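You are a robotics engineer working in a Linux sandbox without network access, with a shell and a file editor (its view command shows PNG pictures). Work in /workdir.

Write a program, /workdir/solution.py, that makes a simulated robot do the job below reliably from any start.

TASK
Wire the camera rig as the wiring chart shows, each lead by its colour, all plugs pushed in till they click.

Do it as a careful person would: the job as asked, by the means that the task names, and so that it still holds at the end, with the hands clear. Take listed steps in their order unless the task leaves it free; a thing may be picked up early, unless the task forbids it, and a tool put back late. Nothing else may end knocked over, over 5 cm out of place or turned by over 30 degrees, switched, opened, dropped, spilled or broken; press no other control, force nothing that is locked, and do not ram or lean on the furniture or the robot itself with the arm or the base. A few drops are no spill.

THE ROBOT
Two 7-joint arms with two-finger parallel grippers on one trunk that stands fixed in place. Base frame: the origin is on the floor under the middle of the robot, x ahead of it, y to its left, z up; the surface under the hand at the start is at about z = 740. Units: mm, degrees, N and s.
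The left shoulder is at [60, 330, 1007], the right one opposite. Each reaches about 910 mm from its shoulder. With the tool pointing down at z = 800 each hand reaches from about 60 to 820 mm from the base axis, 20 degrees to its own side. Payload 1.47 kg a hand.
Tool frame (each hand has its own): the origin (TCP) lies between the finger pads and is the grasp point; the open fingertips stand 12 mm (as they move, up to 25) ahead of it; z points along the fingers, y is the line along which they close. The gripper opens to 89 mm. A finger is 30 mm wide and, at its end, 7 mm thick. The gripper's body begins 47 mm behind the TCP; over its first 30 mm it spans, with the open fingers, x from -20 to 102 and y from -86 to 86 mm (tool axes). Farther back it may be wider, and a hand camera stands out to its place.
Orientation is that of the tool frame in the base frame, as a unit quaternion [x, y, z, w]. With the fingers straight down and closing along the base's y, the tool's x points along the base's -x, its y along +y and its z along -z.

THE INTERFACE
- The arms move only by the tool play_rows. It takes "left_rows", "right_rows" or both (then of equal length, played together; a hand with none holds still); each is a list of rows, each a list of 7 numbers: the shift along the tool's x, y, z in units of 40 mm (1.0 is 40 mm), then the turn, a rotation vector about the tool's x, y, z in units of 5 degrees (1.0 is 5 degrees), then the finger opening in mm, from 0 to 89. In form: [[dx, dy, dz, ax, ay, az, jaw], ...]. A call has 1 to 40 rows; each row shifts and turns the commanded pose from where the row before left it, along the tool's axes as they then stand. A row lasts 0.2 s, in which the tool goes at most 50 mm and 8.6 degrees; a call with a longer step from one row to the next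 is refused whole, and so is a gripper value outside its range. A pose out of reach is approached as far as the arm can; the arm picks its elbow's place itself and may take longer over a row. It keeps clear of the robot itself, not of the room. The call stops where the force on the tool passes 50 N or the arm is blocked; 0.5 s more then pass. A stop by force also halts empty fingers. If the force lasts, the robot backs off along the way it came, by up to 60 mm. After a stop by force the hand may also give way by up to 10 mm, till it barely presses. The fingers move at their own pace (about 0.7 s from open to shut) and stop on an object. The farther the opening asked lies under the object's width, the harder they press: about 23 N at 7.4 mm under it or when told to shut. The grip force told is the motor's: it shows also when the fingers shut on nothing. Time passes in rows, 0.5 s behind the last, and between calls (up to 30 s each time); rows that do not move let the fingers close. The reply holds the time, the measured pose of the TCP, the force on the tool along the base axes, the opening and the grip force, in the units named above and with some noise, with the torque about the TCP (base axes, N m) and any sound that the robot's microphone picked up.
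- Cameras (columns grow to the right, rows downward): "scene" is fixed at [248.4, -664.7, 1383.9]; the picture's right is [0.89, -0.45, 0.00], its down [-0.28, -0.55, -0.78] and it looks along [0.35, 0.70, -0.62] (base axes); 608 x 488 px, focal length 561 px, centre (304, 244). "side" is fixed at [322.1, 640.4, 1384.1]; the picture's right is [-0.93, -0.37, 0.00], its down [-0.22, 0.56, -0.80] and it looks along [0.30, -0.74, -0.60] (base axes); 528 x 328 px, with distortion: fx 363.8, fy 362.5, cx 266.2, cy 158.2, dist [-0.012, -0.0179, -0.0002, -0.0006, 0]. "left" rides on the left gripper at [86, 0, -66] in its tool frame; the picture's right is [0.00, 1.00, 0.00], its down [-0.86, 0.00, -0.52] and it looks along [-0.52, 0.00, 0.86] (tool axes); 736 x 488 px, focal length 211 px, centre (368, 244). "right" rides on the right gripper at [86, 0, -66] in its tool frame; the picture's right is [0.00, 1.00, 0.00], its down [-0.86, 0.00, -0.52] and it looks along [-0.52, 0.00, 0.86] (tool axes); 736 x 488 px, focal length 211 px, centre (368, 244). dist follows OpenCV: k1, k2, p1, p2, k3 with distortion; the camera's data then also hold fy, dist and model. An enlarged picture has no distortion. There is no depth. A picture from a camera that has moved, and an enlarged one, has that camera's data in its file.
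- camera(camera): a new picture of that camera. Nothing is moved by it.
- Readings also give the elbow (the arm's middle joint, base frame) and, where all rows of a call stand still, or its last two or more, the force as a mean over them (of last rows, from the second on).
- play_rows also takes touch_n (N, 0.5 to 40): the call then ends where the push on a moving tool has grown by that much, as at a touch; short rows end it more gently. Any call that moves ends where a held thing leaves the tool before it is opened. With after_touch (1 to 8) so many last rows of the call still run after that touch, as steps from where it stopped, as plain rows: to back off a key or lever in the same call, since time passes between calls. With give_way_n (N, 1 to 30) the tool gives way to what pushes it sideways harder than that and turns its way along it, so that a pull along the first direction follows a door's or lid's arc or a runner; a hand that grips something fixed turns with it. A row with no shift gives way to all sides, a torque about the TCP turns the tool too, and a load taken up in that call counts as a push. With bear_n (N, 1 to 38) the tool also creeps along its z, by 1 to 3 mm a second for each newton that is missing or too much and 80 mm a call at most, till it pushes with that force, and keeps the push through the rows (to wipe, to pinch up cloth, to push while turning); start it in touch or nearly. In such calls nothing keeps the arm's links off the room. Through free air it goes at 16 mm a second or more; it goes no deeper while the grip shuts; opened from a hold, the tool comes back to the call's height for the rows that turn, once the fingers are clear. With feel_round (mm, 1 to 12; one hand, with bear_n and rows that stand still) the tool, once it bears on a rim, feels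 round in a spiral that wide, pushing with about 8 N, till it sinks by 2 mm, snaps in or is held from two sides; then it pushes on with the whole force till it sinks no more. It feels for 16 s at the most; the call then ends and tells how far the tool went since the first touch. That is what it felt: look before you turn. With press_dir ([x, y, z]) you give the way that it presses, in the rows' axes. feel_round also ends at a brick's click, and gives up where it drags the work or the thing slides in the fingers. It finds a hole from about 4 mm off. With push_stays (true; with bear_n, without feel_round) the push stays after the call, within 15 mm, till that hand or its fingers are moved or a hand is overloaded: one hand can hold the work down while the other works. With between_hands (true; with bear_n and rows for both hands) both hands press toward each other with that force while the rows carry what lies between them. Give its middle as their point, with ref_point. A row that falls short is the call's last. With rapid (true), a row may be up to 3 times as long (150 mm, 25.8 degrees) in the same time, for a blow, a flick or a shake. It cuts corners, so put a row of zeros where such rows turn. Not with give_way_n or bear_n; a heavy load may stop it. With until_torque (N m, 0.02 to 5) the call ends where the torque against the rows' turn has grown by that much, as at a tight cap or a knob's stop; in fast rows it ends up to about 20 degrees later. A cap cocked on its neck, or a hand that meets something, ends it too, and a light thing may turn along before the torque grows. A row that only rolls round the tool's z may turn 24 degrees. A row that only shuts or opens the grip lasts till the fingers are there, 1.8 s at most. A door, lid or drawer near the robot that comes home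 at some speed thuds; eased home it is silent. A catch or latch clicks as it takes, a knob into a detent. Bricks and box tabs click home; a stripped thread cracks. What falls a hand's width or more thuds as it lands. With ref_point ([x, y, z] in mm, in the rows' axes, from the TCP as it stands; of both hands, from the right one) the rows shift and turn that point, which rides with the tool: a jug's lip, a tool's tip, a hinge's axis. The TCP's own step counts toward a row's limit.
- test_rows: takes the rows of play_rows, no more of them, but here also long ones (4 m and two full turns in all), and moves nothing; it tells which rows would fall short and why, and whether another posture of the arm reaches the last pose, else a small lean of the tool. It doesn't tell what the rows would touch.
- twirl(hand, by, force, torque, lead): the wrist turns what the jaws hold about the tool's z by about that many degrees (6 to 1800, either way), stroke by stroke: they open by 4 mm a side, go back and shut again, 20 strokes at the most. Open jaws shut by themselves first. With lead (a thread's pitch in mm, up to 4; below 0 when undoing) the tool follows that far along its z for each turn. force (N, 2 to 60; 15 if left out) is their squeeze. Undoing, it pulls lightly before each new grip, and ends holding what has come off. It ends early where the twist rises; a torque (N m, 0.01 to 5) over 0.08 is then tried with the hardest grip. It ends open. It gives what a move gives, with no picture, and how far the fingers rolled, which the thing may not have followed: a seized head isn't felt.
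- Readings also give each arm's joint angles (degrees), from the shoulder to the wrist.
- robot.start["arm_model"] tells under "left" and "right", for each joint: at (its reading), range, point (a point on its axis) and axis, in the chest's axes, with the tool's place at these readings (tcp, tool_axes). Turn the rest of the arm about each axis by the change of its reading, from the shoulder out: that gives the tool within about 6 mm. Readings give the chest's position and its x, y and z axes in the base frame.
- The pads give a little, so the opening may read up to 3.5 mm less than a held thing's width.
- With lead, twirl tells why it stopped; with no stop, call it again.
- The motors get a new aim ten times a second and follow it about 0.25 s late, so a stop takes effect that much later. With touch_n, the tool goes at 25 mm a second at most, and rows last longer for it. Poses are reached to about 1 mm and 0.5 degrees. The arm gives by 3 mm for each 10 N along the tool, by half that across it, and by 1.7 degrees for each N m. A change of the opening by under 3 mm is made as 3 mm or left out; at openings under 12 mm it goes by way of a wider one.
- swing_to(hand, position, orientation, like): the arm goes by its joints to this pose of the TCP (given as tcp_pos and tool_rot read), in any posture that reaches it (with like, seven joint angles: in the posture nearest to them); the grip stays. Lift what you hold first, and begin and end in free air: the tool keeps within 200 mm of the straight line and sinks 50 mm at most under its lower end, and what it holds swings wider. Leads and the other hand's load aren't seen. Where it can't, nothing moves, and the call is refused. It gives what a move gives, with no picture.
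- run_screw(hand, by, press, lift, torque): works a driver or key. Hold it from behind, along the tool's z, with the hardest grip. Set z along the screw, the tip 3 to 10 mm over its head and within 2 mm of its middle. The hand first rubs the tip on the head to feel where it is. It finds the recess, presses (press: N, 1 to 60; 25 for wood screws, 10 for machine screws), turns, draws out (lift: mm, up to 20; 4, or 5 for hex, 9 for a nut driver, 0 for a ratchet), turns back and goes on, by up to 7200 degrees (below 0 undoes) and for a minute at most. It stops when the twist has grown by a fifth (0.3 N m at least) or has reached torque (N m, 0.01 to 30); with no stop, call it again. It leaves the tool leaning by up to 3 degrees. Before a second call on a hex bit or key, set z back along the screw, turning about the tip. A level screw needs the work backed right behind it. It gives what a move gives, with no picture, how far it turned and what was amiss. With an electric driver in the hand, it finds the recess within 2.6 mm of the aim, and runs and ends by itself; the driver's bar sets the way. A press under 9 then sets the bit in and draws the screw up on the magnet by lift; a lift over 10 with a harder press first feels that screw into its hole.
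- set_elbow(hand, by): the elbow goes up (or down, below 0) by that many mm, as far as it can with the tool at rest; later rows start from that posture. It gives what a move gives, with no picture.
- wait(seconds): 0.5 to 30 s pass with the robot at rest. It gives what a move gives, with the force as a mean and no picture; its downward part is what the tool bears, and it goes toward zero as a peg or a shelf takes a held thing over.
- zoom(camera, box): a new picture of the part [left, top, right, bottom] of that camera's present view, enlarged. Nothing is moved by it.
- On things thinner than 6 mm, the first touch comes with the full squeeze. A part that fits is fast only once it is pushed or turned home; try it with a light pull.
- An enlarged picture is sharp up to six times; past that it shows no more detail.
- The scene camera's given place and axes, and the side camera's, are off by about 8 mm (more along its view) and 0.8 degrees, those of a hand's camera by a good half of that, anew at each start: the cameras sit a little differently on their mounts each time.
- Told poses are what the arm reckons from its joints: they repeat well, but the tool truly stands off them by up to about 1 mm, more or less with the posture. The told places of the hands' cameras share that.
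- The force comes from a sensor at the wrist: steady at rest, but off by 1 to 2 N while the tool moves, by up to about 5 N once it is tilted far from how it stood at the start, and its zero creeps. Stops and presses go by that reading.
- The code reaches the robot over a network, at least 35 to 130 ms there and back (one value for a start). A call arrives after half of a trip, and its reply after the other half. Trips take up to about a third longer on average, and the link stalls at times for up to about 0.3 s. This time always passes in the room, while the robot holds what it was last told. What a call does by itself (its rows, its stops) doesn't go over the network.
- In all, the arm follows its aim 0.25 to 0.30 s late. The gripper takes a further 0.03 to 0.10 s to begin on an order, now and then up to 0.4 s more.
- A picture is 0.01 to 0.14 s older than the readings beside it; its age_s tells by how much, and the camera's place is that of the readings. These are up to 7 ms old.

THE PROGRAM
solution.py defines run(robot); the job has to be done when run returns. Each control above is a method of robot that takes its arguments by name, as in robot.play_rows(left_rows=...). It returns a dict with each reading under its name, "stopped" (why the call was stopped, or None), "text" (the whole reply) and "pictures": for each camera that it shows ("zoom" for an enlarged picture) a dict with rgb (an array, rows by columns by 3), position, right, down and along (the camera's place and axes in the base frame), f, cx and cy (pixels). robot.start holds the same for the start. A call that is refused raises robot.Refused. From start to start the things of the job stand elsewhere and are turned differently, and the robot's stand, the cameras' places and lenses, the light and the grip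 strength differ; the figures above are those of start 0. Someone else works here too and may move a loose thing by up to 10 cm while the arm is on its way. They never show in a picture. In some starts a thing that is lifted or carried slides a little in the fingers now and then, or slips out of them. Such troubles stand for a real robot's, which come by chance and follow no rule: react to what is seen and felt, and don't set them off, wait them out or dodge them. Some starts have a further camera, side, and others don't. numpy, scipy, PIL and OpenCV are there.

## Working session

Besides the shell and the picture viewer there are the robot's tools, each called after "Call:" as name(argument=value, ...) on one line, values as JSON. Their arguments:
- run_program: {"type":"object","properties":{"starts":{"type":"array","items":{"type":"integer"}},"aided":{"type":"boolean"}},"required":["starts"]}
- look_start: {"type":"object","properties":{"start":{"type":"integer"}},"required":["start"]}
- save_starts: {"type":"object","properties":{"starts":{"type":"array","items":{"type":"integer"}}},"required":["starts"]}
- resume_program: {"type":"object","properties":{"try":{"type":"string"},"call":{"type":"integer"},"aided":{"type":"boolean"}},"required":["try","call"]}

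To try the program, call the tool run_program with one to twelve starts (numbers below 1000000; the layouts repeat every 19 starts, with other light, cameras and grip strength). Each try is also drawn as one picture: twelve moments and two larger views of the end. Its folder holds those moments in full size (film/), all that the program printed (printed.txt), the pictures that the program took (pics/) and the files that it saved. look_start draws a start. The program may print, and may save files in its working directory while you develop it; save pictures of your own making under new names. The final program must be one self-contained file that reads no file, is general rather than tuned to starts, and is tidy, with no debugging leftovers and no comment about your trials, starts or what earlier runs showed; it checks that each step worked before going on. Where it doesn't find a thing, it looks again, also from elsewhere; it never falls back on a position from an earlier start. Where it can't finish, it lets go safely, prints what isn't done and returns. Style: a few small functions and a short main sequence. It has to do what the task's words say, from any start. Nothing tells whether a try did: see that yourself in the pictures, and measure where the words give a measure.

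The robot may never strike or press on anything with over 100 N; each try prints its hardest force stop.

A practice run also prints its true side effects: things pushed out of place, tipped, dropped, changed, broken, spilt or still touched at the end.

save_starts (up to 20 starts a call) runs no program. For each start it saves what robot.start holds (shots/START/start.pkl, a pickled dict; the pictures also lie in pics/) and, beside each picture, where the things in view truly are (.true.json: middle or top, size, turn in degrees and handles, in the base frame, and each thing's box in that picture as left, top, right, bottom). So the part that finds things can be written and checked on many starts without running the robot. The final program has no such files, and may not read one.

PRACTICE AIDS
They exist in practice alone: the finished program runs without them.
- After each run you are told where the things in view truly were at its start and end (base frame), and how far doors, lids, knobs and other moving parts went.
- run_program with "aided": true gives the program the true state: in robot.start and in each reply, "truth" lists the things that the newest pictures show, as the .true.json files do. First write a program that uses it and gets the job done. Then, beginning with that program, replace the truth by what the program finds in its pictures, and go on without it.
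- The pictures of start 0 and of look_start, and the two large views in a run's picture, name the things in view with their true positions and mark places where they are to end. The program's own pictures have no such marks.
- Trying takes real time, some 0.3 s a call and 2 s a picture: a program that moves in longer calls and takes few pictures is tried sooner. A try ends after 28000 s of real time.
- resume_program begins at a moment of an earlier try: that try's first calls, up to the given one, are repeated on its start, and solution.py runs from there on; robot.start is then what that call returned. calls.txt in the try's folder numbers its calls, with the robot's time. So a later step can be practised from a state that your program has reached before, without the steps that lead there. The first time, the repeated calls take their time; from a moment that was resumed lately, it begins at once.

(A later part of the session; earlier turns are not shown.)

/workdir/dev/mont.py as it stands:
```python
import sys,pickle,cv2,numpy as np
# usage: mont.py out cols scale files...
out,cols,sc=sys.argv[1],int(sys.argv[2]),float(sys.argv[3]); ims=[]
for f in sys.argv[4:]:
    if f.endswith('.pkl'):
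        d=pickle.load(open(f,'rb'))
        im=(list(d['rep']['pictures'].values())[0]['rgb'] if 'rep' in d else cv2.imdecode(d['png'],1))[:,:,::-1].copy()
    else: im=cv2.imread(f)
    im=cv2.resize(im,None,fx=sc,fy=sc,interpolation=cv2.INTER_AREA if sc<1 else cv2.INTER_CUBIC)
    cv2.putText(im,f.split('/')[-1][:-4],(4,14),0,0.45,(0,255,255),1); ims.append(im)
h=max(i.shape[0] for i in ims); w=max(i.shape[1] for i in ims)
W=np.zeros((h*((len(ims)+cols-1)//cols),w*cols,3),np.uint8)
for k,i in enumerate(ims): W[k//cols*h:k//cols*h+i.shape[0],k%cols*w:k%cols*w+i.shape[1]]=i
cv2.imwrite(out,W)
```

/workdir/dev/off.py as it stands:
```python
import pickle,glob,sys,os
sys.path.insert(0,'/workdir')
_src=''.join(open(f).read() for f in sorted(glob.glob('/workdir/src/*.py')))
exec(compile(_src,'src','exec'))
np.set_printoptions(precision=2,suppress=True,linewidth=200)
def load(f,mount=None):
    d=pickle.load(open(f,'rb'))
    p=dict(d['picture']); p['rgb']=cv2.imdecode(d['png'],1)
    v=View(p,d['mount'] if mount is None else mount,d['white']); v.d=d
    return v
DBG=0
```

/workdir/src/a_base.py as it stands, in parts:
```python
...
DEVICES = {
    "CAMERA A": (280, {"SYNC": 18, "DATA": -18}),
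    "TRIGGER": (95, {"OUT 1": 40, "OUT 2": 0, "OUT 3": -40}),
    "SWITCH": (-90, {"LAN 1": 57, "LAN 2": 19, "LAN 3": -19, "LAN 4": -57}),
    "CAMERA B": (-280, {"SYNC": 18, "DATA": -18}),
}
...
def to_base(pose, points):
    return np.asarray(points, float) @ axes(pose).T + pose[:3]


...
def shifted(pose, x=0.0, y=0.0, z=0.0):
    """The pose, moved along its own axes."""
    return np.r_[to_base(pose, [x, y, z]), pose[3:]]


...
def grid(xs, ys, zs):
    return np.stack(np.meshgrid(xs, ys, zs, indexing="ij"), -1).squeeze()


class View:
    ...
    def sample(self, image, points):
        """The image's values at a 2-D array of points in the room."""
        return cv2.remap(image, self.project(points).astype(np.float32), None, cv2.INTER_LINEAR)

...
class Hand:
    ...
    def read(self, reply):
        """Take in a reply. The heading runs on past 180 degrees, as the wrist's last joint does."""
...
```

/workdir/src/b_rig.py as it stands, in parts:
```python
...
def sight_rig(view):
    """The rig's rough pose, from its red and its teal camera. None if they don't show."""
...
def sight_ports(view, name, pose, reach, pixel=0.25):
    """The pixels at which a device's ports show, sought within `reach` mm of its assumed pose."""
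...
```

Call:
run_program(starts=[0,1,2,3,4,5], aided=true)

```text
start 0: the program ran to its end; ended at 473 s after 310 calls; force stops 0; side effects: none; picture: runs/008_start0/film.png
truly, at the start (base frame, mm): yellow lead middle [428.0, 110.0, 743.0]; yellow plug middle [510.0, -38.0, 746.0], turned -145.0 degrees; yellow plug middle [537.0, 1.0, 746.0], turned -151.0 degrees; green lead middle [606.0, -342.0, 744.0]; green plug middle [622.0, -181.0, 746.0], turned -13.0 degrees; green plug middle [665.0, -192.0, 746.0], turned -13.0 degrees; orange lead middle [429.0, 230.0, 744.0]; orange plug middle [462.0, 65.0, 746.0], turned -157.0 degrees; orange plug middle [514.0, 97.0, 746.0], turned -158.0 degrees; blue lead middle [532.0, -351.0, 744.0]; blue plug middle [486.0, -194.0, 746.0], turned 9.0 degrees; blue plug middle [528.0, -193.0, 746.0], turned 3.0 degrees
truly, at the end (base frame, mm): yellow lead middle [579.0, 111.0, 774.0]; yellow plug middle [688.0, 90.0, 790.0], turned -90.0 degrees; yellow plug middle [688.0, 293.0, 790.0], turned -89.0 degrees; green lead middle [557.0, -284.0, 745.0]; green plug middle [585.0, -142.0, 746.0], turned 16.0 degrees; green plug middle [604.0, -153.0, 746.0], turned 1.0 degrees; orange lead middle [574.0, -57.0, 762.0]; orange plug middle [688.0, -266.0, 790.0], turned -91.0 degrees; orange plug middle [688.0, 50.0, 790.0], turned -90.0 degrees; blue lead middle [540.0, -235.0, 761.0]; blue plug middle [688.0, -114.0, 790.0], turned -90.0 degrees; blue plug middle [688.0, -303.0, 790.0], turned -90.0 degrees
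  100.     0.     0. ]), (0.84, [ 690.2 -337.2  746.4  170.     0.     0. ]), (0.72, [ 554.6 -480.7  746.4 -110.     0.     0. ]), (0.71, [ 545.  -482.9  746.4  -40.     0.     0. ]))
c263 == blue (SWITCH, LAN 3) [ 484.7 -190.2  746.4  100.     0.     0. ] right
  [v052] right call 267 blue plug [486.0, -194.0, 746.0] hd 99.0 tilt 90 local [  94.8   -1.8 -112.3]
c267 inspect [ 483.6 -182.6  746.6   99.3    0.1    1.5] 0.01
c267 blocked 0.00 [ 486.5 -200.3  765.6   99.3    0.1    0. ]
  [v053] right call 271 blue plug [486.0, -194.0, 746.0] hd 99.0 tilt 90 local [   6.9    0.2 -107.4]
c271 pick [ 483.6 -182.8  746.1   99.3    2.9    1.4] 0.01 True [ 486.5 -200.3  765.4   99.3    0.     0. ]
c274 touch [ 0.1  0.2  0.1 -0.2  0.1 -0.1] [0.  0.4 0.3]
c276 grip [-0.3  0.   1.2 -0.2  0.2 -0.1] [-0.2  0.5 -0.1] 14.40
c276 held [ 18.   -0.  -20.1   0.   -0.2   0. ]
  [v054] right call 278 blue plug [485.0, -194.0, 747.0] hd 99.0 tilt 90 local [  6.7   0.2 -19.6]
  [v055] right call 282 blue plug [665.0, -113.0, 817.0] hd 1.0 tilt 90 local [  7.    0.3 -19.6]
c282 in hand [ 17.6   0.2 -20.2   0.2  -0.7   0.1] 0.06
c285 try 0 0 [-0.2 -0.1  0.4 -0.1  0.1  0.3] [ 0.1  0.4 -0.5]
c286 in? [-6.3  0.7 -0.3  0.   0.4 -0.5] [-8.2 -0.2  1.2]
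    call 287 t=433.3 right [682.1, -113.0, 809.8] F=[-1.7, 1.0, -1.5] heard=snap stop=stopped in row 12 (right hand): the force on the tool changed by as much as was asked; the comm
c287 push 20 True [ 0.4  1.2 -1.1  0.1  1.  -0.5] [-1.7  1.  -1.5]
c288 relaxed [ 0.1  1.1 -1.4  0.3  0.2 -0.3] [-1.8  1.7 -3.9]
c288 DONE (SWITCH, LAN 3)
  [v056] left call 295 
c295 overview green ((0.84, [ 604.  -152.5  746.4   90.     0.     0. ]), (0.81, [ 601.8 -217.2  746.4   80.     0.     0. ]), (0.63, [ 468.  -359.   746.4 -180.     0.     0. ]))
c295 == green (CAMERA A, DATA) [ 604.  -152.5  746.4   90.     0.     0. ] right
  [v057] right call 300 green plug [604.0, -153.0, 746.0] hd 91.0 tilt 90 local [  98.3    0.9 -111.6]
c300 inspect [ 603.2 -140.8  746.5   91.3    0.1    2.4] 0.55
  [v058] left call 304 
c304 overview green ((0.80, [ 600.3 -223.2  746.4   80.     0.     0. ]), (0.78, [ 594.2 -142.2  746.4  100.     0.     0. ]), (0.64, [ 588.2 -286.3  746.4 -100.     0.     0. ]))
c304 == green (CAMERA A, DATA) [ 600.3 -223.2  746.4   80.     0.     0. ] right
  [v059] right call 309 
c309 inspect [ 605.3 -210.6  746.2   81.6    0.2   -3.2] 1.21
Not done: the green lead is not in CAMERA A DATA.
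Not done: the green lead is not in SWITCH LAN 1.

start 1: the program ran to its end; ended at 671 s after 448 calls; force stops 0; side effects: none; picture: runs/008_start1/film.png
truly, at the start (base frame, mm): yellow lead middle [588.0, 165.0, 743.0]; yellow plug middle [607.0, 4.0, 746.0], turned -165.0 degrees; yellow plug middle [650.0, 15.0, 746.0], turned -165.0 degrees; green lead middle [640.0, -250.0, 743.0]; green plug middle [613.0, -90.0, 746.0], turned 2.0 degrees; green plug middle [657.0, -89.0, 746.0], turned 2.0 degrees; orange lead middle [502.0, 179.0, 743.0]; orange plug middle [507.0, 17.0, 746.0], turned -171.0 degrees; orange plug middle [550.0, 24.0, 746.0], turned -171.0 degrees; blue lead middle [522.0, -215.0, 743.0]; blue plug middle [493.0, -56.0, 746.0], turned 2.0 degrees; blue plug middle [537.0, -55.0, 746.0], turned 2.0 degrees
truly, at the end (base frame, mm): yellow lead middle [536.0, 197.0, 760.0]; yellow plug middle [688.0, 90.0, 790.0], turned -90.0 degrees; yellow plug middle [688.0, 293.0, 790.0], turned -90.0 degrees; green lead middle [633.0, 60.0, 774.0]; green plug middle [687.0, -37.0, 790.0], turned -90.0 degrees; green plug middle [687.0, 257.0, 790.0], turned -90.0 degrees; orange lead middle [549.0, -107.0, 763.0]; orange plug middle [688.0, -267.0, 790.0], turned -90.0 degrees; orange plug middle [688.0, 50.0, 790.0], turned -90.0 degrees; blue lead middle [535.0, -212.0, 760.0]; blue plug middle [688.0, -114.0, 790.0], turned -90.0 degrees; blue plug middle [687.0, -303.0, 790.0], turned -90.0 degrees
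7. ]
c395 pick [537.3  13.9 746.3 -71.5   2.6  -0. ] 0.01 True [531.8  30.8 765.4 -71.6   0.    0. ]
c398 touch [ 0.5 -0.   2.4  0.1  0.1  0.2] [-0.2  0.1  0.4]
c400 grip [0.3 0.1 3.3 0.1 0.1 0.2] [-0.3  0.  -0.2] 12.90
c400 held [ 18.   -0.  -22.3  -0.   -0.1  -0. ]
  [v070] left call 402 orange plug [535.0, 24.0, 747.0] hd -71.0 tilt 90 local [  7.7   0.6 -21.8]
  [v071] left call 406 orange plug [663.0, 51.0, 814.0] hd 0.0 tilt 90 local [  6.4  -0.4 -21.8]
c406 in hand [ 18.6   0.2 -21.6  -0.1   2.4   0. ] 0.05
c408 try 0 0 [ 0.5 -0.5 -0.1 -0.3  0.1  0.3] [-0.3  0.2 -0.1]
c409 in? [-5.4 -0.7  0.1 -0.1 -0.  -0.1] [-7.1  0.1  2.8]
    call 410 t=606.1 left [681.9, 50.6, 811.8] F=[-3.3, -0.3, 0.7] heard=snap stop=stopped in row 13 (left hand): the force on the tool changed by as much as was asked; the comma
c410 push 20 True [ 1.2 -0.6 -0.3 -0.1  0.9  0.3] [-3.3 -0.3  0.7]
c411 relaxed [ 0.9 -0.4 -0.7  0.   0.1 -0.2] [-2.1 -2.   0.2]
c411 DONE (TRIGGER, OUT 3)
  [v072] right call 418 
c418 overview orange ((1.24, [525.5 -17.9 746.4 -40.    0.    0. ]), (0.93, [ 690.8   58.1  746.4 -160.     0.     0. ]))
c418 == orange (CAMERA B, SYNC) [525.5 -17.9 746.4 -40.    0.    0. ] right
  [v073] right call 422 orange plug [517.0, -9.0, 747.0] hd -41.0 tilt 90 local [  87.1    1.4 -111.2]
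c422 inspect [525.3 -17.1 746.6 -40.5   0.1  -0. ] 0.00
c422 blocked 0.00 [511.7  -5.5 765.6 -40.5   0.1   0. ]
  [v074] right call 426 orange plug [517.0, -9.0, 747.0] hd -41.0 tilt 90 local [   6.2    0.5 -105.9]
c426 pick [525.2 -17.1 747.  -40.5   1.6  -0. ] 0.00 True [511.7  -5.5 765.4 -40.5   0.    0. ]
c429 touch [-0.2 -0.4 -0.5 -0.1  0.1 -0. ] [-0.5  0.   0.6]
c431 grip [-0.1 -0.7  0.6 -0.1  0.1 -0. ] [-0.6 -0.1  0.2] 12.90
c431 held [ 17.7   0.  -19.6   0.   -0.1   0. ]
  [v075] right call 433 orange plug [517.0, -10.0, 747.0] hd -41.0 tilt 90 local [  6.8   0.7 -19. ]
  [v076] right call 437 orange plug [664.0, -267.0, 818.0] hd 0.0 tilt 90 local [  6.6  -1.3 -19.1]
c437 in hand [ 17.7  -0.1 -19.7  -0.1   2.    0. ] 0.03
c441 try 0 0 [ 0.6  0.   0.2  0.   0.  -0.2] [-0.5  0.1 -0.1]
c442 in? [-5.5  0.2  0.3  0.   0.1 -0.2] [-5.6 -0.1  2. ]
    call 443 t=662.5 right [682.6, -265.9, 808.6] F=[-2.1, 0.9, -0.1] heard=snap stop=stopped in row 14 (right hand): the force on the tool changed by as much as was asked; the comm
c443 push 20 True [ 1.6  0.4 -0.7  0.1  0.9 -0.1] [-2.1  0.9 -0.1]
c444 relaxed [ 1.3  0.2 -1.1  0.3  0.1  0.3] [-1.5  1.9 -0.5]
c444 DONE (CAMERA B, SYNC)

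start 2: the program ran to its end; ended at 454 s after 274 calls; force stops 0; side effects: none; picture: runs/008_start2/film.png
truly, at the start (base frame, mm): yellow lead middle [653.0, 259.0, 743.0]; yellow plug middle [629.0, 98.0, 746.0], turned 179.0 degrees; yellow plug middle [673.0, 98.0, 746.0], turned 179.0 degrees; green lead middle [576.0, -181.0, 743.0]; green plug middle [624.0, -28.0, 746.0], turned -24.0 degrees; green plug middle [664.0, -46.0, 746.0], turned -26.0 degrees; orange lead middle [459.0, 112.0, 743.0]; orange plug middle [535.0, -31.0, 746.0], turned -144.0 degrees; orange plug middle [570.0, -6.0, 746.0], turned -144.0 degrees; blue lead middle [485.0, -271.0, 744.0]; blue plug middle [468.0, -100.0, 746.0], turned 1.0 degrees; blue plug middle [505.0, -124.0, 747.0], turned 5.0 degrees
truly, at the end (base frame, mm): yellow lead middle [631.0, 220.0, 743.0]; yellow plug middle [597.0, 80.0, 746.0], turned 179.0 degrees; yellow plug middle [604.0, 50.0, 746.0], turned 171.0 degrees; green lead middle [562.0, -153.0, 743.0]; green plug middle [582.0, -4.0, 746.0], turned -11.0 degrees; green plug middle [605.0, 10.0, 746.0], turned -17.0 degrees; orange lead middle [459.0, 113.0, 743.0]; orange plug middle [535.0, -31.0, 746.0], turned -144.0 degrees; orange plug middle [561.0, -8.0, 746.0], turned -152.0 degrees; blue lead middle [534.0, -212.0, 761.0]; blue plug middle [688.0, -114.0, 790.0], turned -90.0 degrees; blue plug middle [687.0, -303.0, 789.0], turned -90.0 degrees
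.4 -90.    0.    0. ]), (0.96, [604.   98.  746.4  90.    0.    0. ]))
c237 == yellow (TRIGGER, OUT 2) [605.5  36.  746.4 -90.    0.    0. ] left
  [v053] left call 241 yellow plug [604.0, 50.0, 746.0] hd -99.0 tilt 90 local [  86.1   -1.9 -112.8]
c241 inspect [602.2  38.4 746.6 -98.    0.1  -0. ] 0.22
c241 blocked 47.29 [604.7  56.2 765.6 -98.    0.1   0. ]
  [v054] left call 244 
c244 overview green ((1.11, [ 589.1  -20.2  746.4 -110.     0.     0. ]), (0.86, [583.8   4.8 746.4  80.    0.    0. ]))
c244 == green (SWITCH, LAN 1) [ 589.1  -20.2  746.4 -110.     0.     0. ] right
  [v055] right call 249 green plug [582.0, -4.0, 746.0] hd 79.0 tilt 90 local [  85.7  -11.6 -112.4]
c249 inspect [584.2   7.6 746.4  79.2   0.   -0.4] 0.04
c249 blocked 365.16 [580.8 -10.  765.4  79.2   0.    0. ]
  [v056] left call 253 
c253 overview green ((1.02, [603.3  21.3 746.4  80.    0.    0. ]), (0.91, [ 581.6  -41.2  746.4 -110.     0.     0. ]), (0.83, [578.5  11.  746.4  90.    0.    0. ]), (0.71, [ 550.6 -277.5  746.4 -130.     0.     0. ]))
c253 == green (SWITCH, LAN 1) [603.3  21.3 746.4  80.    0.    0. ] right
  [v057] right call 258 green plug [605.0, 10.0, 746.0] hd 73.0 tilt 90 local [  88.8   -2.7 -111.2]
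c258 inspect [584.4   8.3 746.7  78.7   0.4  -2.9] 0.12
c258 blocked 391.87 [580.9  -9.2 765.8  78.7   0.4   0. ]
  [v058] left call 262 
c262 overview orange ((1.26, [567.  -16.3 746.4 -60.    0.    0. ]), (1.09, [543.4 -40.5 746.4 -50.    0.    0. ]))
c262 == orange (TRIGGER, OUT 3) [567.  -16.3 746.4 -60.    0.    0. ] left
  [v059] left call 266 orange plug [561.0, -8.0, 746.0] hd -62.0 tilt 90 local [  89.    -1.6 -113.4]
c266 inspect [566.7 -17.8 746.4 -61.9   0.    0. ] 0.02
c266 blocked 127.48 [558.2  -1.9 765.4 -61.9   0.    0. ]
  [v060] left call 269 
c269 overview orange ((1.27, [570.  -20.8 746.4 -60.    0.    0. ]), (1.12, [544.9 -42.  746.4 -50.    0.    0. ]))
c269 == orange (TRIGGER, OUT 3) [570.  -20.8 746.4 -60.    0.    0. ] left
  [v061] left call 273 orange plug [561.0, -8.0, 746.0] hd -62.0 tilt 90 local [  84.1   -2.5 -112.6]
c273 inspect [566.5 -17.9 746.4 -61.8   0.    0. ] 0.01
c273 blocked 102.68 [558.   -2.  765.4 -61.8   0.    0. ]
Not done: the yellow lead is not in CAMERA A SYNC.
Not done: the yellow lead is not in TRIGGER OUT 2.
Not done: the green lead is not in CAMERA A DATA.
Not done: the green lead is not in SWITCH LAN 1.
Not done: the orange lead is not in TRIGGER OUT 3.
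Not done: the orange lead is not in CAMERA B SYNC.

start 3: the program ran to its end; ended at 543 s after 355 calls; force stops 0; side effects: none; picture: runs/008_start3/film.png
truly, at the start (base frame, mm): yellow lead middle [643.0, 282.0, 743.0]; yellow plug middle [622.0, 129.0, 746.0], turned 167.0 degrees; yellow plug middle [665.0, 119.0, 746.0], turned 167.0 degrees; green lead middle [634.0, -195.0, 743.0]; green plug middle [595.0, -48.0, 746.0], turned 23.0 degrees; green plug middle [637.0, -31.0, 746.0], turned 22.0 degrees; orange lead middle [550.0, 289.0, 743.0]; orange plug middle [512.0, 132.0, 746.0], turned 174.0 degrees; orange plug middle [556.0, 127.0, 746.0], turned 174.0 degrees; blue lead middle [602.0, -116.0, 743.0]; blue plug middle [530.0, 29.0, 746.0], turned 18.0 degrees; blue plug middle [572.0, 43.0, 746.0], turned 21.0 degrees
truly, at the end (base frame, mm): yellow lead middle [623.0, 257.0, 743.0]; yellow plug middle [590.0, 121.0, 747.0], turned 158.0 degrees; yellow plug middle [595.0, 83.0, 747.0], turned 162.0 degrees; green lead middle [603.0, 86.0, 773.0]; green plug middle [687.0, 307.0, 790.0], turned -90.0 degrees; green plug middle [686.0, 12.0, 790.0], turned -89.0 degrees; orange lead middle [549.0, -59.0, 761.0]; orange plug middle [688.0, -217.0, 790.0], turned -90.0 degrees; orange plug middle [688.0, 100.0, 790.0], turned -90.0 degrees; blue lead middle [591.0, -117.0, 761.0]; blue plug middle [525.0, 37.0, 746.0], turned -6.0 degrees; blue plug middle [688.0, -252.0, 790.0], turned -91.0 degrees
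  -0. ] 0.30
c302 blocked 171.84 [ 591.7   90.   768.2 -108.7   -0.1   12. ]
  [v064] left call 305 
c305 overview green ((1.17, [716.    7.  746.4   0.    0.    0. ]), (0.99, [575.5   9.5 746.4  90.    0.    0. ]))
c305 == green (CAMERA A, DATA) [716.    7.  746.4   0.    0.    0. ] left
  [v065] left call 309 
c309 inspect [691.4  11.5 747.   -0.8   0.3 -16.3] 0.57
  [v066] left call 312 
c312 overview green ((0.94, [575.5  -1.  746.4  90.    0.    0. ]))
c312 == green (CAMERA A, DATA) [575.5  -1.  746.4  90.    0.    0. ] left
  [v067] left call 316 green plug [576.0, 4.0, 747.0] hd 92.0 tilt 89 local [ 104.7   -0.  -111.1]
c316 inspect [574.5  15.1 746.3  92.3   0.1  -1.5] 0.01
c316 blocked 0.00 [575.2  -2.8 765.4  92.3   0.1   0. ]
  [v068] left call 320 green plug [576.0, 4.0, 747.0] hd 92.0 tilt 89 local [   6.6   -0.9 -106.5]
c320 pick [574.5  15.1 746.2  92.4   0.7  -0.3] 0.01 True [575.2  -2.8 765.4  92.3   0.    0. ]
c323 touch [-0.1 -0.4  0.2 -0.1  0.3  0. ] [0.1 0.2 0.6]
c325 grip [-0.3 -0.4  1.  -0.1  0.3 -0.2] [ 0.3 -0.2  0.3] 14.30
c325 held [ 18.5  -0.  -19.9   0.   -0.3   0. ]
  [v069] left call 327 green plug [575.0, 4.0, 747.0] hd 92.0 tilt 89 local [  7.4  -0.3 -19.4]
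  [v070] left call 331 green plug [663.0, 307.0, 817.0] hd 0.0 tilt 89 local [  6.8   0.1 -19.9]
c331 in hand [ 17.9  -0.8 -20.3   0.4   0.2  -0.6] 0.04
c333 try 0 0 [-0.4 -0.  -0.3  0.1 -0.1 -0.3] [ 0.  -0.3  0.3]
c334 in? [-5.4  0.6  0.7 -0.4  0.4 -0.3] [-8.6 -0.5  3.4]
    call 335 t=509.1 left [681.2, 307.3, 809.1] F=[-3.3, -1.2, 0.0] heard=snap stop=stopped in row 13 (left hand): the force on the tool changed by as much as was asked; the comma
c335 push 20 True [ 1.   0.8 -0.1 -0.2  1.2 -0.1] [-3.3 -1.2  0. ]
c336 relaxed [ 0.7  0.7 -0.4 -0.1  0.5  0.1] [-3.1 -1.1 -0.6]
c336 DONE (CAMERA A, DATA)
  [v071] right call 343 
c343 overview blue ((0.82, [ 691.7 -280.5  746.4  150.     0.     0. ]), (0.62, [654.  -79.2 746.4  60.    0.    0. ]))
c343 == blue (SWITCH, LAN 3) [ 691.7 -280.5  746.4  150.     0.     0. ] right
  [v072] right call 347 
  [v073] right call 350 
c350 overview blue ((0.68, [639.2 -55.2 746.4 100.    0.    0. ]), (0.62, [526.8  37.8 746.4  80.    0.    0. ]), (0.62, [604.7 -73.2 746.4 100.    0.    0. ]))
c350 == blue (SWITCH, LAN 3) [639.2 -55.2 746.4 100.    0.    0. ] right
  [v074] right call 354 
Not done: the yellow lead is not in CAMERA A SYNC.
Not done: the yellow lead is not in TRIGGER OUT 2.
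Not done: the blue lead is not in SWITCH LAN 3.

start 4: the program ran to its end; ended at 621 s after 453 calls; force stops 0; side effects: none; picture: runs/008_start4/film.png
truly, at the start (base frame, mm): yellow lead middle [548.0, 317.0, 743.0]; yellow plug middle [584.0, 159.0, 746.0], turned -159.0 degrees; yellow plug middle [625.0, 175.0, 746.0], turned -159.0 degrees; green lead middle [618.0, -157.0, 743.0]; green plug middle [616.0, 4.0, 746.0], turned -3.0 degrees; green plug middle [659.0, -1.0, 746.0], turned -7.0 degrees; orange lead middle [622.0, 226.0, 746.0]; orange plug middle [524.0, 100.0, 746.0], turned 153.0 degrees; orange plug middle [563.0, 80.0, 746.0], turned 153.0 degrees; blue lead middle [580.0, -257.0, 744.0]; blue plug middle [503.0, -108.0, 746.0], turned 21.0 degrees; blue plug middle [538.0, -111.0, 747.0], turned 25.0 degrees
truly, at the end (base frame, mm): yellow lead middle [535.0, 245.0, 762.0]; yellow plug middle [688.0, 140.0, 790.0], turned -90.0 degrees; yellow plug middle [688.0, 343.0, 790.0], turned -90.0 degrees; green lead middle [605.0, -118.0, 743.0]; green plug middle [587.0, 21.0, 746.0], turned -8.0 degrees; green plug middle [604.0, 57.0, 746.0], turned 1.0 degrees; orange lead middle [558.0, -79.0, 760.0]; orange plug middle [688.0, -217.0, 790.0], turned -90.0 degrees; orange plug middle [688.0, 100.0, 790.0], turned -90.0 degrees; blue lead middle [561.0, -286.0, 750.0]; blue plug middle [507.0, -115.0, 746.0], turned 17.0 degrees; blue plug middle [687.0, -253.0, 790.0], turned -90.0 degrees
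ect [602.3  67.3 746.7  90.8   0.2   1.7] 0.10
c411 blocked 0.00 [602.5  49.4 765.8  90.8   0.2   0. ]
  [v073] left call 415 green plug [604.0, 57.0, 746.0] hd 91.0 tilt 90 local [   5.8   -1.2 -107.5]
c415 pick [602.4  67.1 747.2  90.6   2.2   0.3] 0.01 True [602.5  49.3 765.4  90.8   0.    0. ]
    call 417 t=565.1 left [602.4, 49.2, 776.2] F=[-0.3, 0.0, -0.3] heard=None stop=stopped in row 6 (left hand): the force on the tool changed by as much as was asked; the comman
  [v074] left call 423 
c423 overview green ((1.03, [606.3  63.3 746.4  80.    0.    0. ]), (0.97, [581.5  33.5 746.4  90.    0.    0. ]), (0.94, [ 595.7    0.2  746.4 -100.     0.     0. ]), (0.71, [ 621.1 -238.5  746.4 -130.     0.     0. ]))
c423 == green (SWITCH, LAN 1) [606.3  63.3 746.4  80.    0.    0. ] left
  [v075] left call 427 green plug [604.0, 57.0, 746.0] hd 91.0 tilt 90 local [  93.6   -0.5 -111.6]
c427 inspect [602.2  67.4 746.6  90.8   0.2   1.4] 0.08
c427 blocked 0.00 [602.4  49.5 765.7  90.8   0.2   0. ]
  [v076] left call 431 green plug [604.0, 57.0, 746.0] hd 91.0 tilt 90 local [   8.    -1.7 -106.9]
c431 pick [602.3  67.3 747.5  90.6   1.7   0.5] 0.01 True [602.4  49.4 765.4  90.8   0.    0. ]
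    call 434 t=586.9 left [603.0, 49.1, 775.9] F=[0.1, -0.1, 0.8] heard=None stop=stopped in row 6 (left hand): the force on the tool changed by as much as was asked; the comman
  [v077] right call 441 
c441 overview blue ((1.05, [ 505.1 -108.3  746.4  110.     0.     0. ]), (0.64, [ 556.6 -400.5  746.4 -130.     0.     0. ]), (0.63, [ 643.7 -275.7  746.4  170.     0.     0. ]))
c441 == blue (SWITCH, LAN 3) [ 505.1 -108.3  746.4  110.     0.     0. ] right
  [v078] right call 445 blue plug [507.0, -115.0, 746.0] hd 107.0 tilt 90 local [  92.9   -0.4 -111.8]
c445 inspect [ 503.8 -103.   746.4  107.     0.     0.2] 0.00
c445 blocked 153.34 [ 509.1 -120.2  765.4  107.     0.     0. ]
  [v079] right call 448 
c448 overview blue ((1.15, [ 508.7 -106.2  746.4  100.     0.     0. ]), (0.62, [ 563.  -403.3  746.4 -120.     0.     0. ]))
c448 == blue (SWITCH, LAN 3) [ 508.7 -106.2  746.4  100.     0.     0. ] right
  [v080] right call 452 blue plug [507.0, -115.0, 746.0] hd 107.0 tilt 90 local [  90.3    3.5 -112.3]
c452 inspect [ 504.1 -103.1  746.4  107.     0.    -1. ] 0.00
c452 blocked 156.85 [ 509.3 -120.3  765.4  107.     0.     0. ]
Not done: the green lead is not in CAMERA A DATA.
Not done: the green lead is not in SWITCH LAN 1.
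Not done: the blue lead is not in SWITCH LAN 3.

start 5: the program crashed; ended at 165 s after 128 calls; force stops 0; side effects: none; picture: runs/008_start5/film.png
truly, at the start (base frame, mm): yellow lead middle [591.0, 172.0, 743.0]; yellow plug middle [614.0, 13.0, 746.0], turned -162.0 degrees; yellow plug middle [650.0, 21.0, 746.0], turned -166.0 degrees; green lead middle [582.0, -377.0, 744.0]; green plug middle [583.0, -216.0, 747.0], turned -7.0 degrees; green plug middle [625.0, -221.0, 746.0], turned -8.0 degrees; orange lead middle [545.0, 43.0, 743.0]; orange plug middle [613.0, -104.0, 746.0], turned -147.0 degrees; orange plug middle [650.0, -80.0, 746.0], turned -146.0 degrees; blue lead middle [527.0, -258.0, 743.0]; blue plug middle [473.0, -106.0, 746.0], turned 12.0 degrees; blue plug middle [516.0, -97.0, 746.0], turned 12.0 degrees
truly, at the end (base frame, mm): yellow lead middle [547.0, 109.0, 744.0]; yellow plug middle [540.0, -30.0, 747.0], turned -171.0 degrees; yellow plug middle [530.0, -64.0, 750.0], turned 178.0 degrees; green lead middle [582.0, -377.0, 744.0]; green plug middle [583.0, -216.0, 747.0], turned -7.0 degrees; green plug middle [625.0, -221.0, 746.0], turned -8.0 degrees; orange lead middle [490.0, 0.0, 743.0]; orange plug middle [607.0, -107.0, 746.0], turned -126.0 degrees; orange plug middle [617.0, -95.0, 746.0], turned -115.0 degrees; blue lead middle [527.0, -258.0, 743.0]; blue plug middle [473.0, -106.0, 746.0], turned 12.0 degrees; blue plug middle [516.0, -97.0, 746.0], turned 12.0 degrees
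left
  [v027] left call 95 yellow plug [650.0, 21.0, 746.0] hd -76.0 tilt 90 local [  88.2    1.3 -112.3]
c95 inspect [652.7   8.4 746.4 -76.5   0.   -0. ] 0.00
c95 blocked 0.00 [644.   24.8 768.2 -76.5   0.   12. ]
  [v028] left call 99 yellow plug [650.0, 21.0, 746.0] hd -76.0 tilt 90 local [   4.8   -0.2 -111.2]
c99 pick [652.7   8.5 747.3 -76.4   0.9  -0. ] 0.01 True [644.   24.8 768.2 -76.5   0.   12. ]
c102 touch [ 0.3  0.1 -0.1 -0.5 -0.1 -0.1] [-0.3 -0.5  0.8]
c104 grip [ 0.5  0.1  0.7 -0.5 -0.1 -0.1] [-0.2 -0.5  0.2] 12.70
c104 held [ 17.9  -0.  -22.9   0.    0.2  -0. ]
  [v029] left call 106 yellow plug [650.0, 21.0, 747.0] hd -77.0 tilt 90 local [  5.1  -0.2 -22.4]
c106 relocate [532.  -58.  766.  -76.5   0.    0. ]
    call 108 t=135.1 left [532.5, -57.9, 777.9] F=[-0.4, -0.1, 0.5] heard=None stop=stopped in row 3 (left hand): the force on the tool changed by as much as was asked; the comman
  [v030] left call 114 
c114 overview yellow ((1.25, [541.8 -44.8 746.4 -80.    0.    0. ]), (1.18, [530.5 -78.  746.4 -90.    0.    0. ]), (1.00, [535.   35.  746.4  90.    0.    0. ]))
c114 == yellow (CAMERA A, SYNC) [541.8 -44.8 746.4 -80.    0.    0. ] left
  [v031] left call 118 yellow plug [540.0, -30.0, 747.0] hd -81.0 tilt 90 local [  84.5    1.6 -110.9]
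c118 inspect [542.3 -43.1 747.2 -77.8   0.4   0. ] 0.99
  [v032] left call 121 
c121 overview yellow ((1.27, [541.8 -47.8 746.4 -80.    0.    0. ]), (1.16, [530.5 -84.  746.4 -90.    0.    0. ]), (1.11, [535.   33.5 746.4  90.    0.    0. ]))
c121 == yellow (CAMERA A, SYNC) [541.8 -47.8 746.4 -80.    0.    0. ] left
  [v033] left call 125 yellow plug [540.0, -30.0, 747.0] hd -81.0 tilt 90 local [  82.2    1.2 -110.2]
c125 inspect [542.2 -42.9 747.2 -77.8   0.4   0. ] 0.97
  [v034] left call 128 
c128 overview green ((1.09, [ 586.8 -214.2  746.4   80.     0.     0. ]), (0.88, [ 628.8 -218.7  746.4   80.     0.     0. ]))
Traceback (most recent call last):
  File "solution.py", line 742, in run
    return _run(_Spy(robot))
  File "solution.py", line 692, in run
    failures += not job.step(colour, failures)
                    ~~~~~~~~^^^^^^^^^^^^^^^^^^
  File "solution.py", line 650, in step
    owner, port = self.ports[key]
                  ~~~~~~~~~~^^^^^
KeyError: ('SWITCH', 'LAN 1')
```

```bash
cd /workdir; head -30 runs/008_start5/printed.txt | cut -c1-250; grep -h "touch" runs/008_start*/printed.txt | cut -c1-90; grep -h -A1 "held" runs/008_start*/printed.txt | grep -v "^--" | sed 's/.*local/   local/' | paste - - | cut -c1-120
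```

```text
  [v001] left call 4 
  [v002] left call 8 
  [v003] left call 11 
  [v004] left call 14 
  [v005] left call 17 
  [v006] left call 21 
  [v007] left call 24 
  [v008] left call 27 
  [v009] left call 30 
c30 left [ 3.   3.7  0.3 -0.2 -0.  -0.1] {'CAMERA A': array([700.2, 224.1, 789.8,  -0. ,   0. ,   0. ]), 'TRIGGER': array([699.8,  39.1, 790. ,  -0. ,   0. ,   0. ])}
  [v010] right call 35 
  [v011] right call 38 
  [v012] right call 41 
  [v013] right call 44 
  [v014] right call 47 
  [v015] right call 51 
  [v016] right call 54 
  [v017] right call 58 
  [v018] right call 63 
  [v019] right call 66 
  [v020] right call 69 
  [v021] right call 72 
  [v022] right call 75 
  [v023] right call 79 
  [v024] right call 82 
  [v025] right call 86 
c86 right [0. 0. 0. 0. 0. 0.] {}
  [v026] left call 91 
c91 overview yellow ((1.33, [618.9  -0.7 746.4 -70.    0.    0. ]), (1.27, [651.3   9.2 746.4 -80.    0.    0. ]))
c91 == yellow (CAMERA A, SYNC) [651.3   9.2 746.4 -80.    0.    0. ] left
c72 touch [ 0.3  0.5  0.  -0.  -0.1  0.3] [0.2 0.1 0.5]
c104 touch [-0.6  0.2  0.1 -0.1 -0.1 -0.1] [ 0.1 -0.4  0.5]
c139 touch [-0.1  0.5 -0.1  0.1 -0.1 -0. ] [ 0.  -0.3  0.1]
c183 touch [-0.   0.   0.  -0.2  0.2  0.1] [-0.7  0.1  0.7]
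c214 touch [ 0.3  0.   0.1  0.   0.1 -0.1] [-0.1  0.3  0.3]
c244 touch [ 0.5 -0.2  0.1  0.1  0.1  0.1] [0.  0.3 0.2]
c274 touch [ 0.1  0.2  0.1 -0.2  0.1 -0.1] [0.  0.4 0.3]
c72 touch [-0.1 -0.5 -0.6  0.1 -0.3  0.2] [ 0.2 -0.2  0.1]
c127 touch [ 0.3 -0.5  0.   0.   0.1  0.1] [ 0.1 -0.2  0.1]
c158 touch [ 0.2 -0.4 -0.4  0.1  0.4  0.1] [0.1 0.1 0.5]
c190 touch [-0.2 -0.4 -0.8 -0.3  0.1 -0. ] [-0.3 -0.1  0.1]
c246 touch [ 0.4  0.7 -0.3 -0.1  0.2  0.1] [-0.4 -0.2  0.6]
c295 touch [-0.3 -0.5  3.8  0.   0.2 -0.1] [0.4 0.2 0.9]
c314 touch [ 0.1  0.1  3.1 -0.1  0.1 -0.1] [-0.3  0.4  0.9]
c332 touch [-0.   0.4 -0.3 -0.2  0.  -0.2] [-0.8  0.1  0.3]
c367 touch [ 0.5 -0.2 -0.5 -0.4 -0.2  0. ] [-0.5 -0.1  0.5]
c398 touch [ 0.5 -0.   2.4  0.1  0.1  0.2] [-0.2  0.1  0.4]
c429 touch [-0.2 -0.4 -0.5 -0.1  0.1 -0. ] [-0.5  0.   0.6]
c72 touch [ 0.5 -0.1 -0.5 -0.   0.   0.1] [0.  0.3 0.4]
c110 touch [ 0.6  0.3 -0.1 -0.1 -0.2  0. ] [ 0.3 -0.1  0.9]
c167 touch [ 0.2  0.1  0.4  0.2 -0.3 -0. ] [0.2 0.6 0.6]
c209 touch [-0.5 -0.   0.2  0.2 -0.  -0.2] [0.4 0.4 1.1]
c85 touch [ 1.1 -0.  -0.6  0.1 -0.3 -0.4] [-0.1 -0.3  0.6]
c108 touch [ 0.2 -1.5  6.1 -0.  -0.2  0.1] [-0.8 -1.5  2.6]
c127 touch [-0.6 -1.7  5.7  0.3  0.   0. ] [-0.3 -1.1  2.1]
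c144 touch [ 1.4 -0.1 -0.7 -0.1  0.1  0.1] [ 0.  -0.5  0.7]
c188 touch [ 0.   0.5 -0.4 -0.4 -0.3  0. ] [-0.1 -0.1  0.3]
c220 touch [ 0.1  0.1 -1.6 -0.1  0.2  0. ] [0.3 0.  0.3]
c255 touch [ 0.  -0.8 -1.6  0.  -0.1  0.1] [ 0.6 -0.4  0.3]
c323 touch [-0.1 -0.4  0.2 -0.1  0.3  0. ] [0.1 0.2 0.6]
c99 touch [-0.3  0.7 -0.4  0.3  0.3 -0.2] [ 0.1 -0.5  0.5]
c155 touch [ 0.2 -0.3  0.   0.5  0.   0. ] [ 0.  -0.2  0.2]
c197 touch [-0.   0.1 -1.1  0.  -0.1  0.1] [-0.1 -0.3  0.4]
c228 touch [ 0.3 -0.   3.8  0.  -0.   0.2] [-0.1  0.1  0.6]
c246 touch [ 0.3 -0.2 -1.  -0.1 -0.1  0.2] [ 0.1 -0.2  0.6]
c290 touch [ 0.4 -0.6  0.5  0.1  0.1  0.1] [ 0.2 -0.4  0.5]
c343 touch [-0.4 -0.1  0.1 -0.1  0.1 -0. ] [-0.2 -0.2  0. ]
c374 touch [ 0.8 -0.1 -0.1 -0.1 -0.1  0. ] [ 0.1 -0.1  0.3]
c102 touch [ 0.3  0.1 -0.1 -0.5 -0.1 -0.1] [-0.3 -0.5  0.8]
c74 held [ 18.   -0.  -19.8   0.    0.1  -0. ]	   local [  6.6   0.2 -19.3]
c106 held [ 17.7  -0.  -20.    0.    0.1   0. ]	   local [  6.4  -0.  -19.4]
c141 held [ 17.3   0.  -28.4   0.    3.9   0. ]	   local [  6.    1.4 -26.9]
c185 held [ 18.1   0.  -20.    0.   -0.2  -0. ]	   local [  6.6  -0.2 -19.5]
c216 held [ 18.1  -0.  -20.1  -0.    0.1  -0. ]	   local [  6.2   0.  -20.5]
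c246 held [ 18.3   0.  -20.1  -0.   -0.1  -0. ]	   local [  7.1   0.8 -19.5]
c276 held [ 18.   -0.  -20.1   0.   -0.2   0. ]	   local [  6.7   0.2 -19.6]
c74 held [ 17.5  -0.  -23.   -0.    0.3  -0. ]	   local [  6.5  -0.2 -22.3]
c96 held [ 17.7  -0.  -18.5  -0.   -0.3   0. ]	   local [  7.2   0.1 -19.5]
c129 held [ 17.3   0.  -21.8  -0.    4.1  -0. ]	   local [  6.9  -0.1 -20.5]
c160 held [ 17.7  -0.  -19.3  -0.   -0.4  -0. ]	   local [  7.2   0.  -18.7]
c192 held [ 18.6  -0.  -23.1   0.   -0.2   0. ]	   local [  6.1  -0.8 -22.7]
c216 held [ 17.6  -0.  -19.4  -0.    0.2   0. ]	   local [  4.5  -0.2 -18.8]
c248 held [ 17.3   0.  -19.3  -0.   -0.2  -0. ]	   local [  4.5  -1.1 -18.8]
c334 held [ 17.4   0.  -19.5  -0.    0.3   0. ]	   local [  4.7  -0.6 -18.8]
c369 held [ 18.    0.  -19.6   0.    0.2  -0. ]	   local [  6.   -0.8 -18.9]
c400 held [ 18.   -0.  -22.3  -0.   -0.1  -0. ]	   local [  7.7   0.6 -21.8]
c431 held [ 17.7   0.  -19.6   0.   -0.1   0. ]	   local [  6.8   0.7 -19. ]
c74 held [ 17.6   0.  -26.    0.    0.1  -0. ]	   local [  6.5  -0.2 -26.2]
c112 held [ 17.7   0.  -28.2   0.    3.7   0. ]	   local [  4.8   1.1 -26.6]
c169 held [ 17.8   0.  -20.3  -0.    0.3   0. ]	   local [  5.4   0.2 -19.6]
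c211 held [ 17.5  -0.  -20.1  -0.    0.    0. ]	   local [  6.    0.1 -19.5]
c87 held [ 17.2   0.  -25.5  -0.    0.2  -0. ]	   local [  4.1   0.3 -25.9]
c146 held [ 18.2   0.  -20.9   0.   -0.1   0. ]	   local [  6.9  -0.9 -19.4]
c190 held [ 18.6   0.  -19.7   0.    0.3  -0. ]	   local [  6.2   0.3 -19. ]
c222 held [ 18.   -0.  -18.4   0.   -0.2  -0. ]	   local [  5.7   0.7 -18.9]
c257 held [ 18.7  -0.  -18.6  -0.    0.1   0. ]	   local [  7.4  -0.8 -18. ]
c325 held [ 18.5  -0.  -19.9   0.   -0.3   0. ]	   local [  7.4  -0.3 -19.4]
c101 held [ 17.7  -0.  -25.8  -0.    0.3   0. ]	   local [  6.    0.9 -24.7]
c157 held [ 17.6  -0.  -20.1  -0.   -0.   -0. ]	   local [  5.5  -0.8 -19.5]
c199 held [ 17.9   0.  -18.9  -0.    0.1  -0. ]	   local [  7.7   0.7 -18.3]
c248 held [ 18.4   0.  -19.1   0.   -0.1   0. ]	   local [  5.9   0.  -18.5]
c292 held [ 17.1  -0.  -24.6  -0.    7.9  -0. ]	   local [  5.1  -0.5 -22.3]
c345 held [ 18.3   0.  -20.1   0.   -0.1   0. ]	   local [  6.2   0.1 -19.5]
c376 held [ 17.5  -0.  -19.1   0.    0.1  -0. ]	   local [  4.5  -0.8 -18.5]
c104 held [ 17.9  -0.  -22.9   0.    0.2  -0. ]	   local [  5.1  -0.2 -22.4]
```

View /workdir/runs/008_start1/film.png

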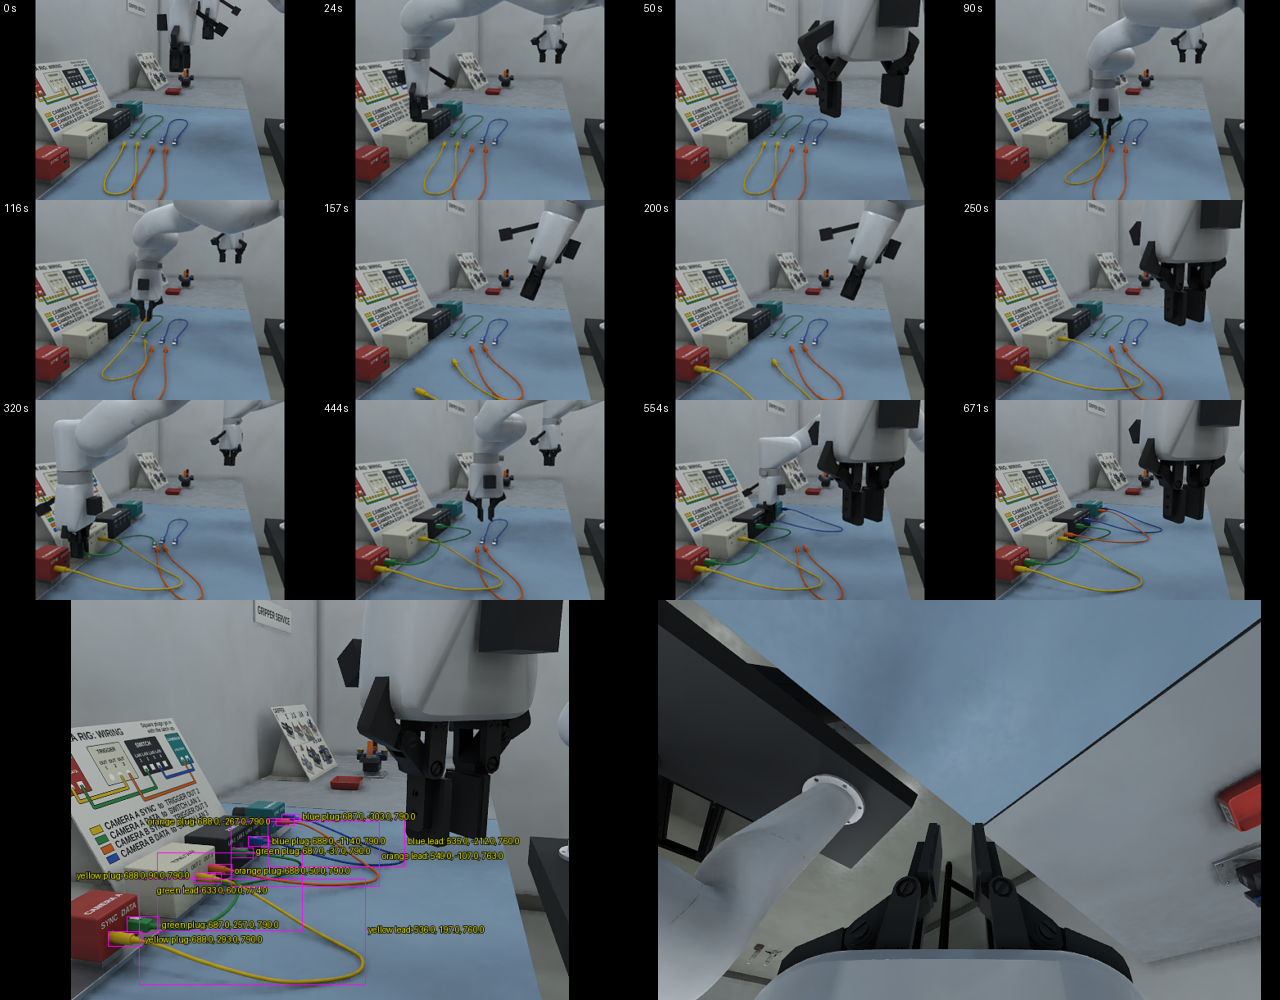

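```bash
cd /workdir; python dev/mont.py v/m.png 4 0.55 runs/008_start5/v001.pkl runs/008_start5/v01[0-3].pkl runs/008_start5/v018.pkl runs/008_start5/v03[013].pkl runs/008_start0/v05[67].pkl runs/008_start2/v05[34].pkl runs/008_start4/v07[578].pkl; cat > /tmp/t.py <<'E'
exec(open('/workdir/dev/off.py').read())
v=load('runs/008_start5/v001.pkl'); rig=sight_rig(v); print(rig)
v=load('runs/008_start5/v010.pkl'); print(v.white, np.median(v.rgb,(0,1)))
E
python /tmp/t.py
```

```text
[692.31 -51.38 790.    -0.49   0.     0.  ]
[144. 160. 173.] [93. 94. 93.]
```

View /workdir/v/m.png

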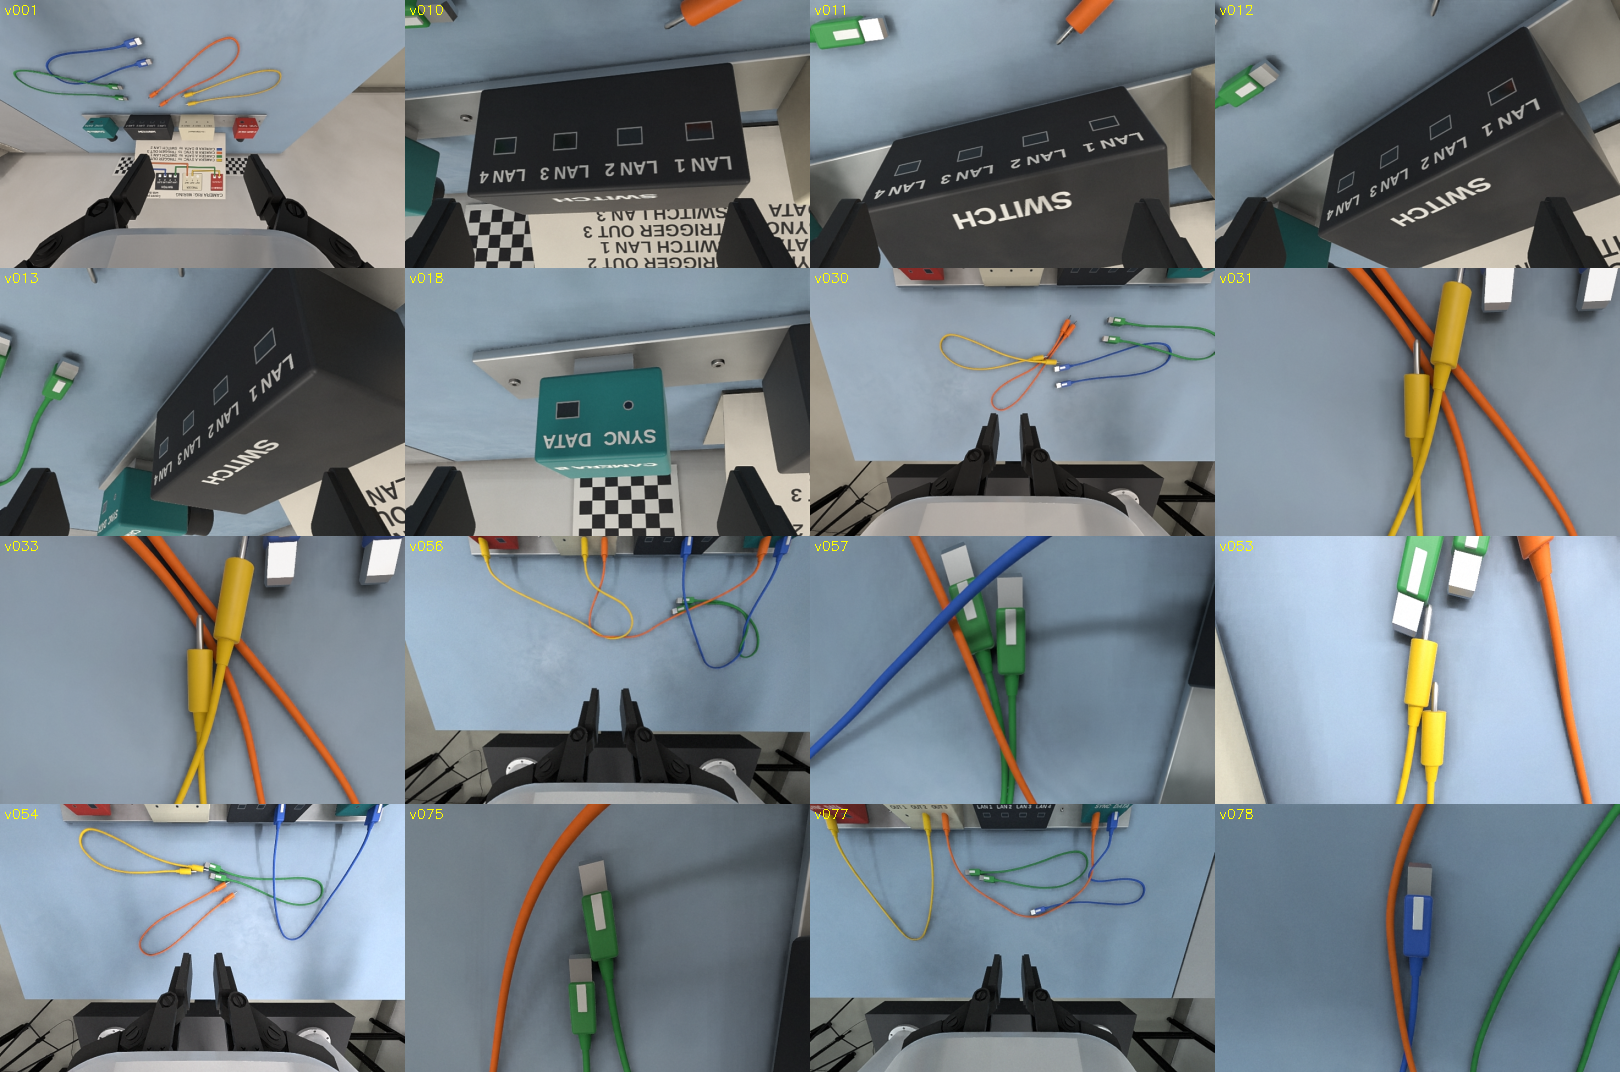

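```bash
cd /workdir; cat > /tmp/t.py <<'E'
exec(open('/workdir/dev/off.py').read())
v=load('runs/008_start5/v001.pkl'); rig=sight_rig(v)
rows=[]
for k,name in ((10,'SWITCH'),(11,'SWITCH'),(18,'CAMERA B')):
    v=load(f'runs/008_start5/v0{k}.pkl'); pose=shifted(rig,0,DEVICES[name][0])
    print(sight_ports(v,name,pose,20))
    g=to_base(pose,grid([0],np.arange(90,-90,-.25),np.arange(30,-30,-.25)).transpose(1,0,2))
    rows.append(v.sample(v.rgb,g))
cv2.imwrite('v/m.png',np.vstack(rows)[:,:,::-1].astype(np.uint8))
E
python /tmp/t.py
```

```text
{}
{}
{'SYNC': array([405.6 , 249.14])}
```

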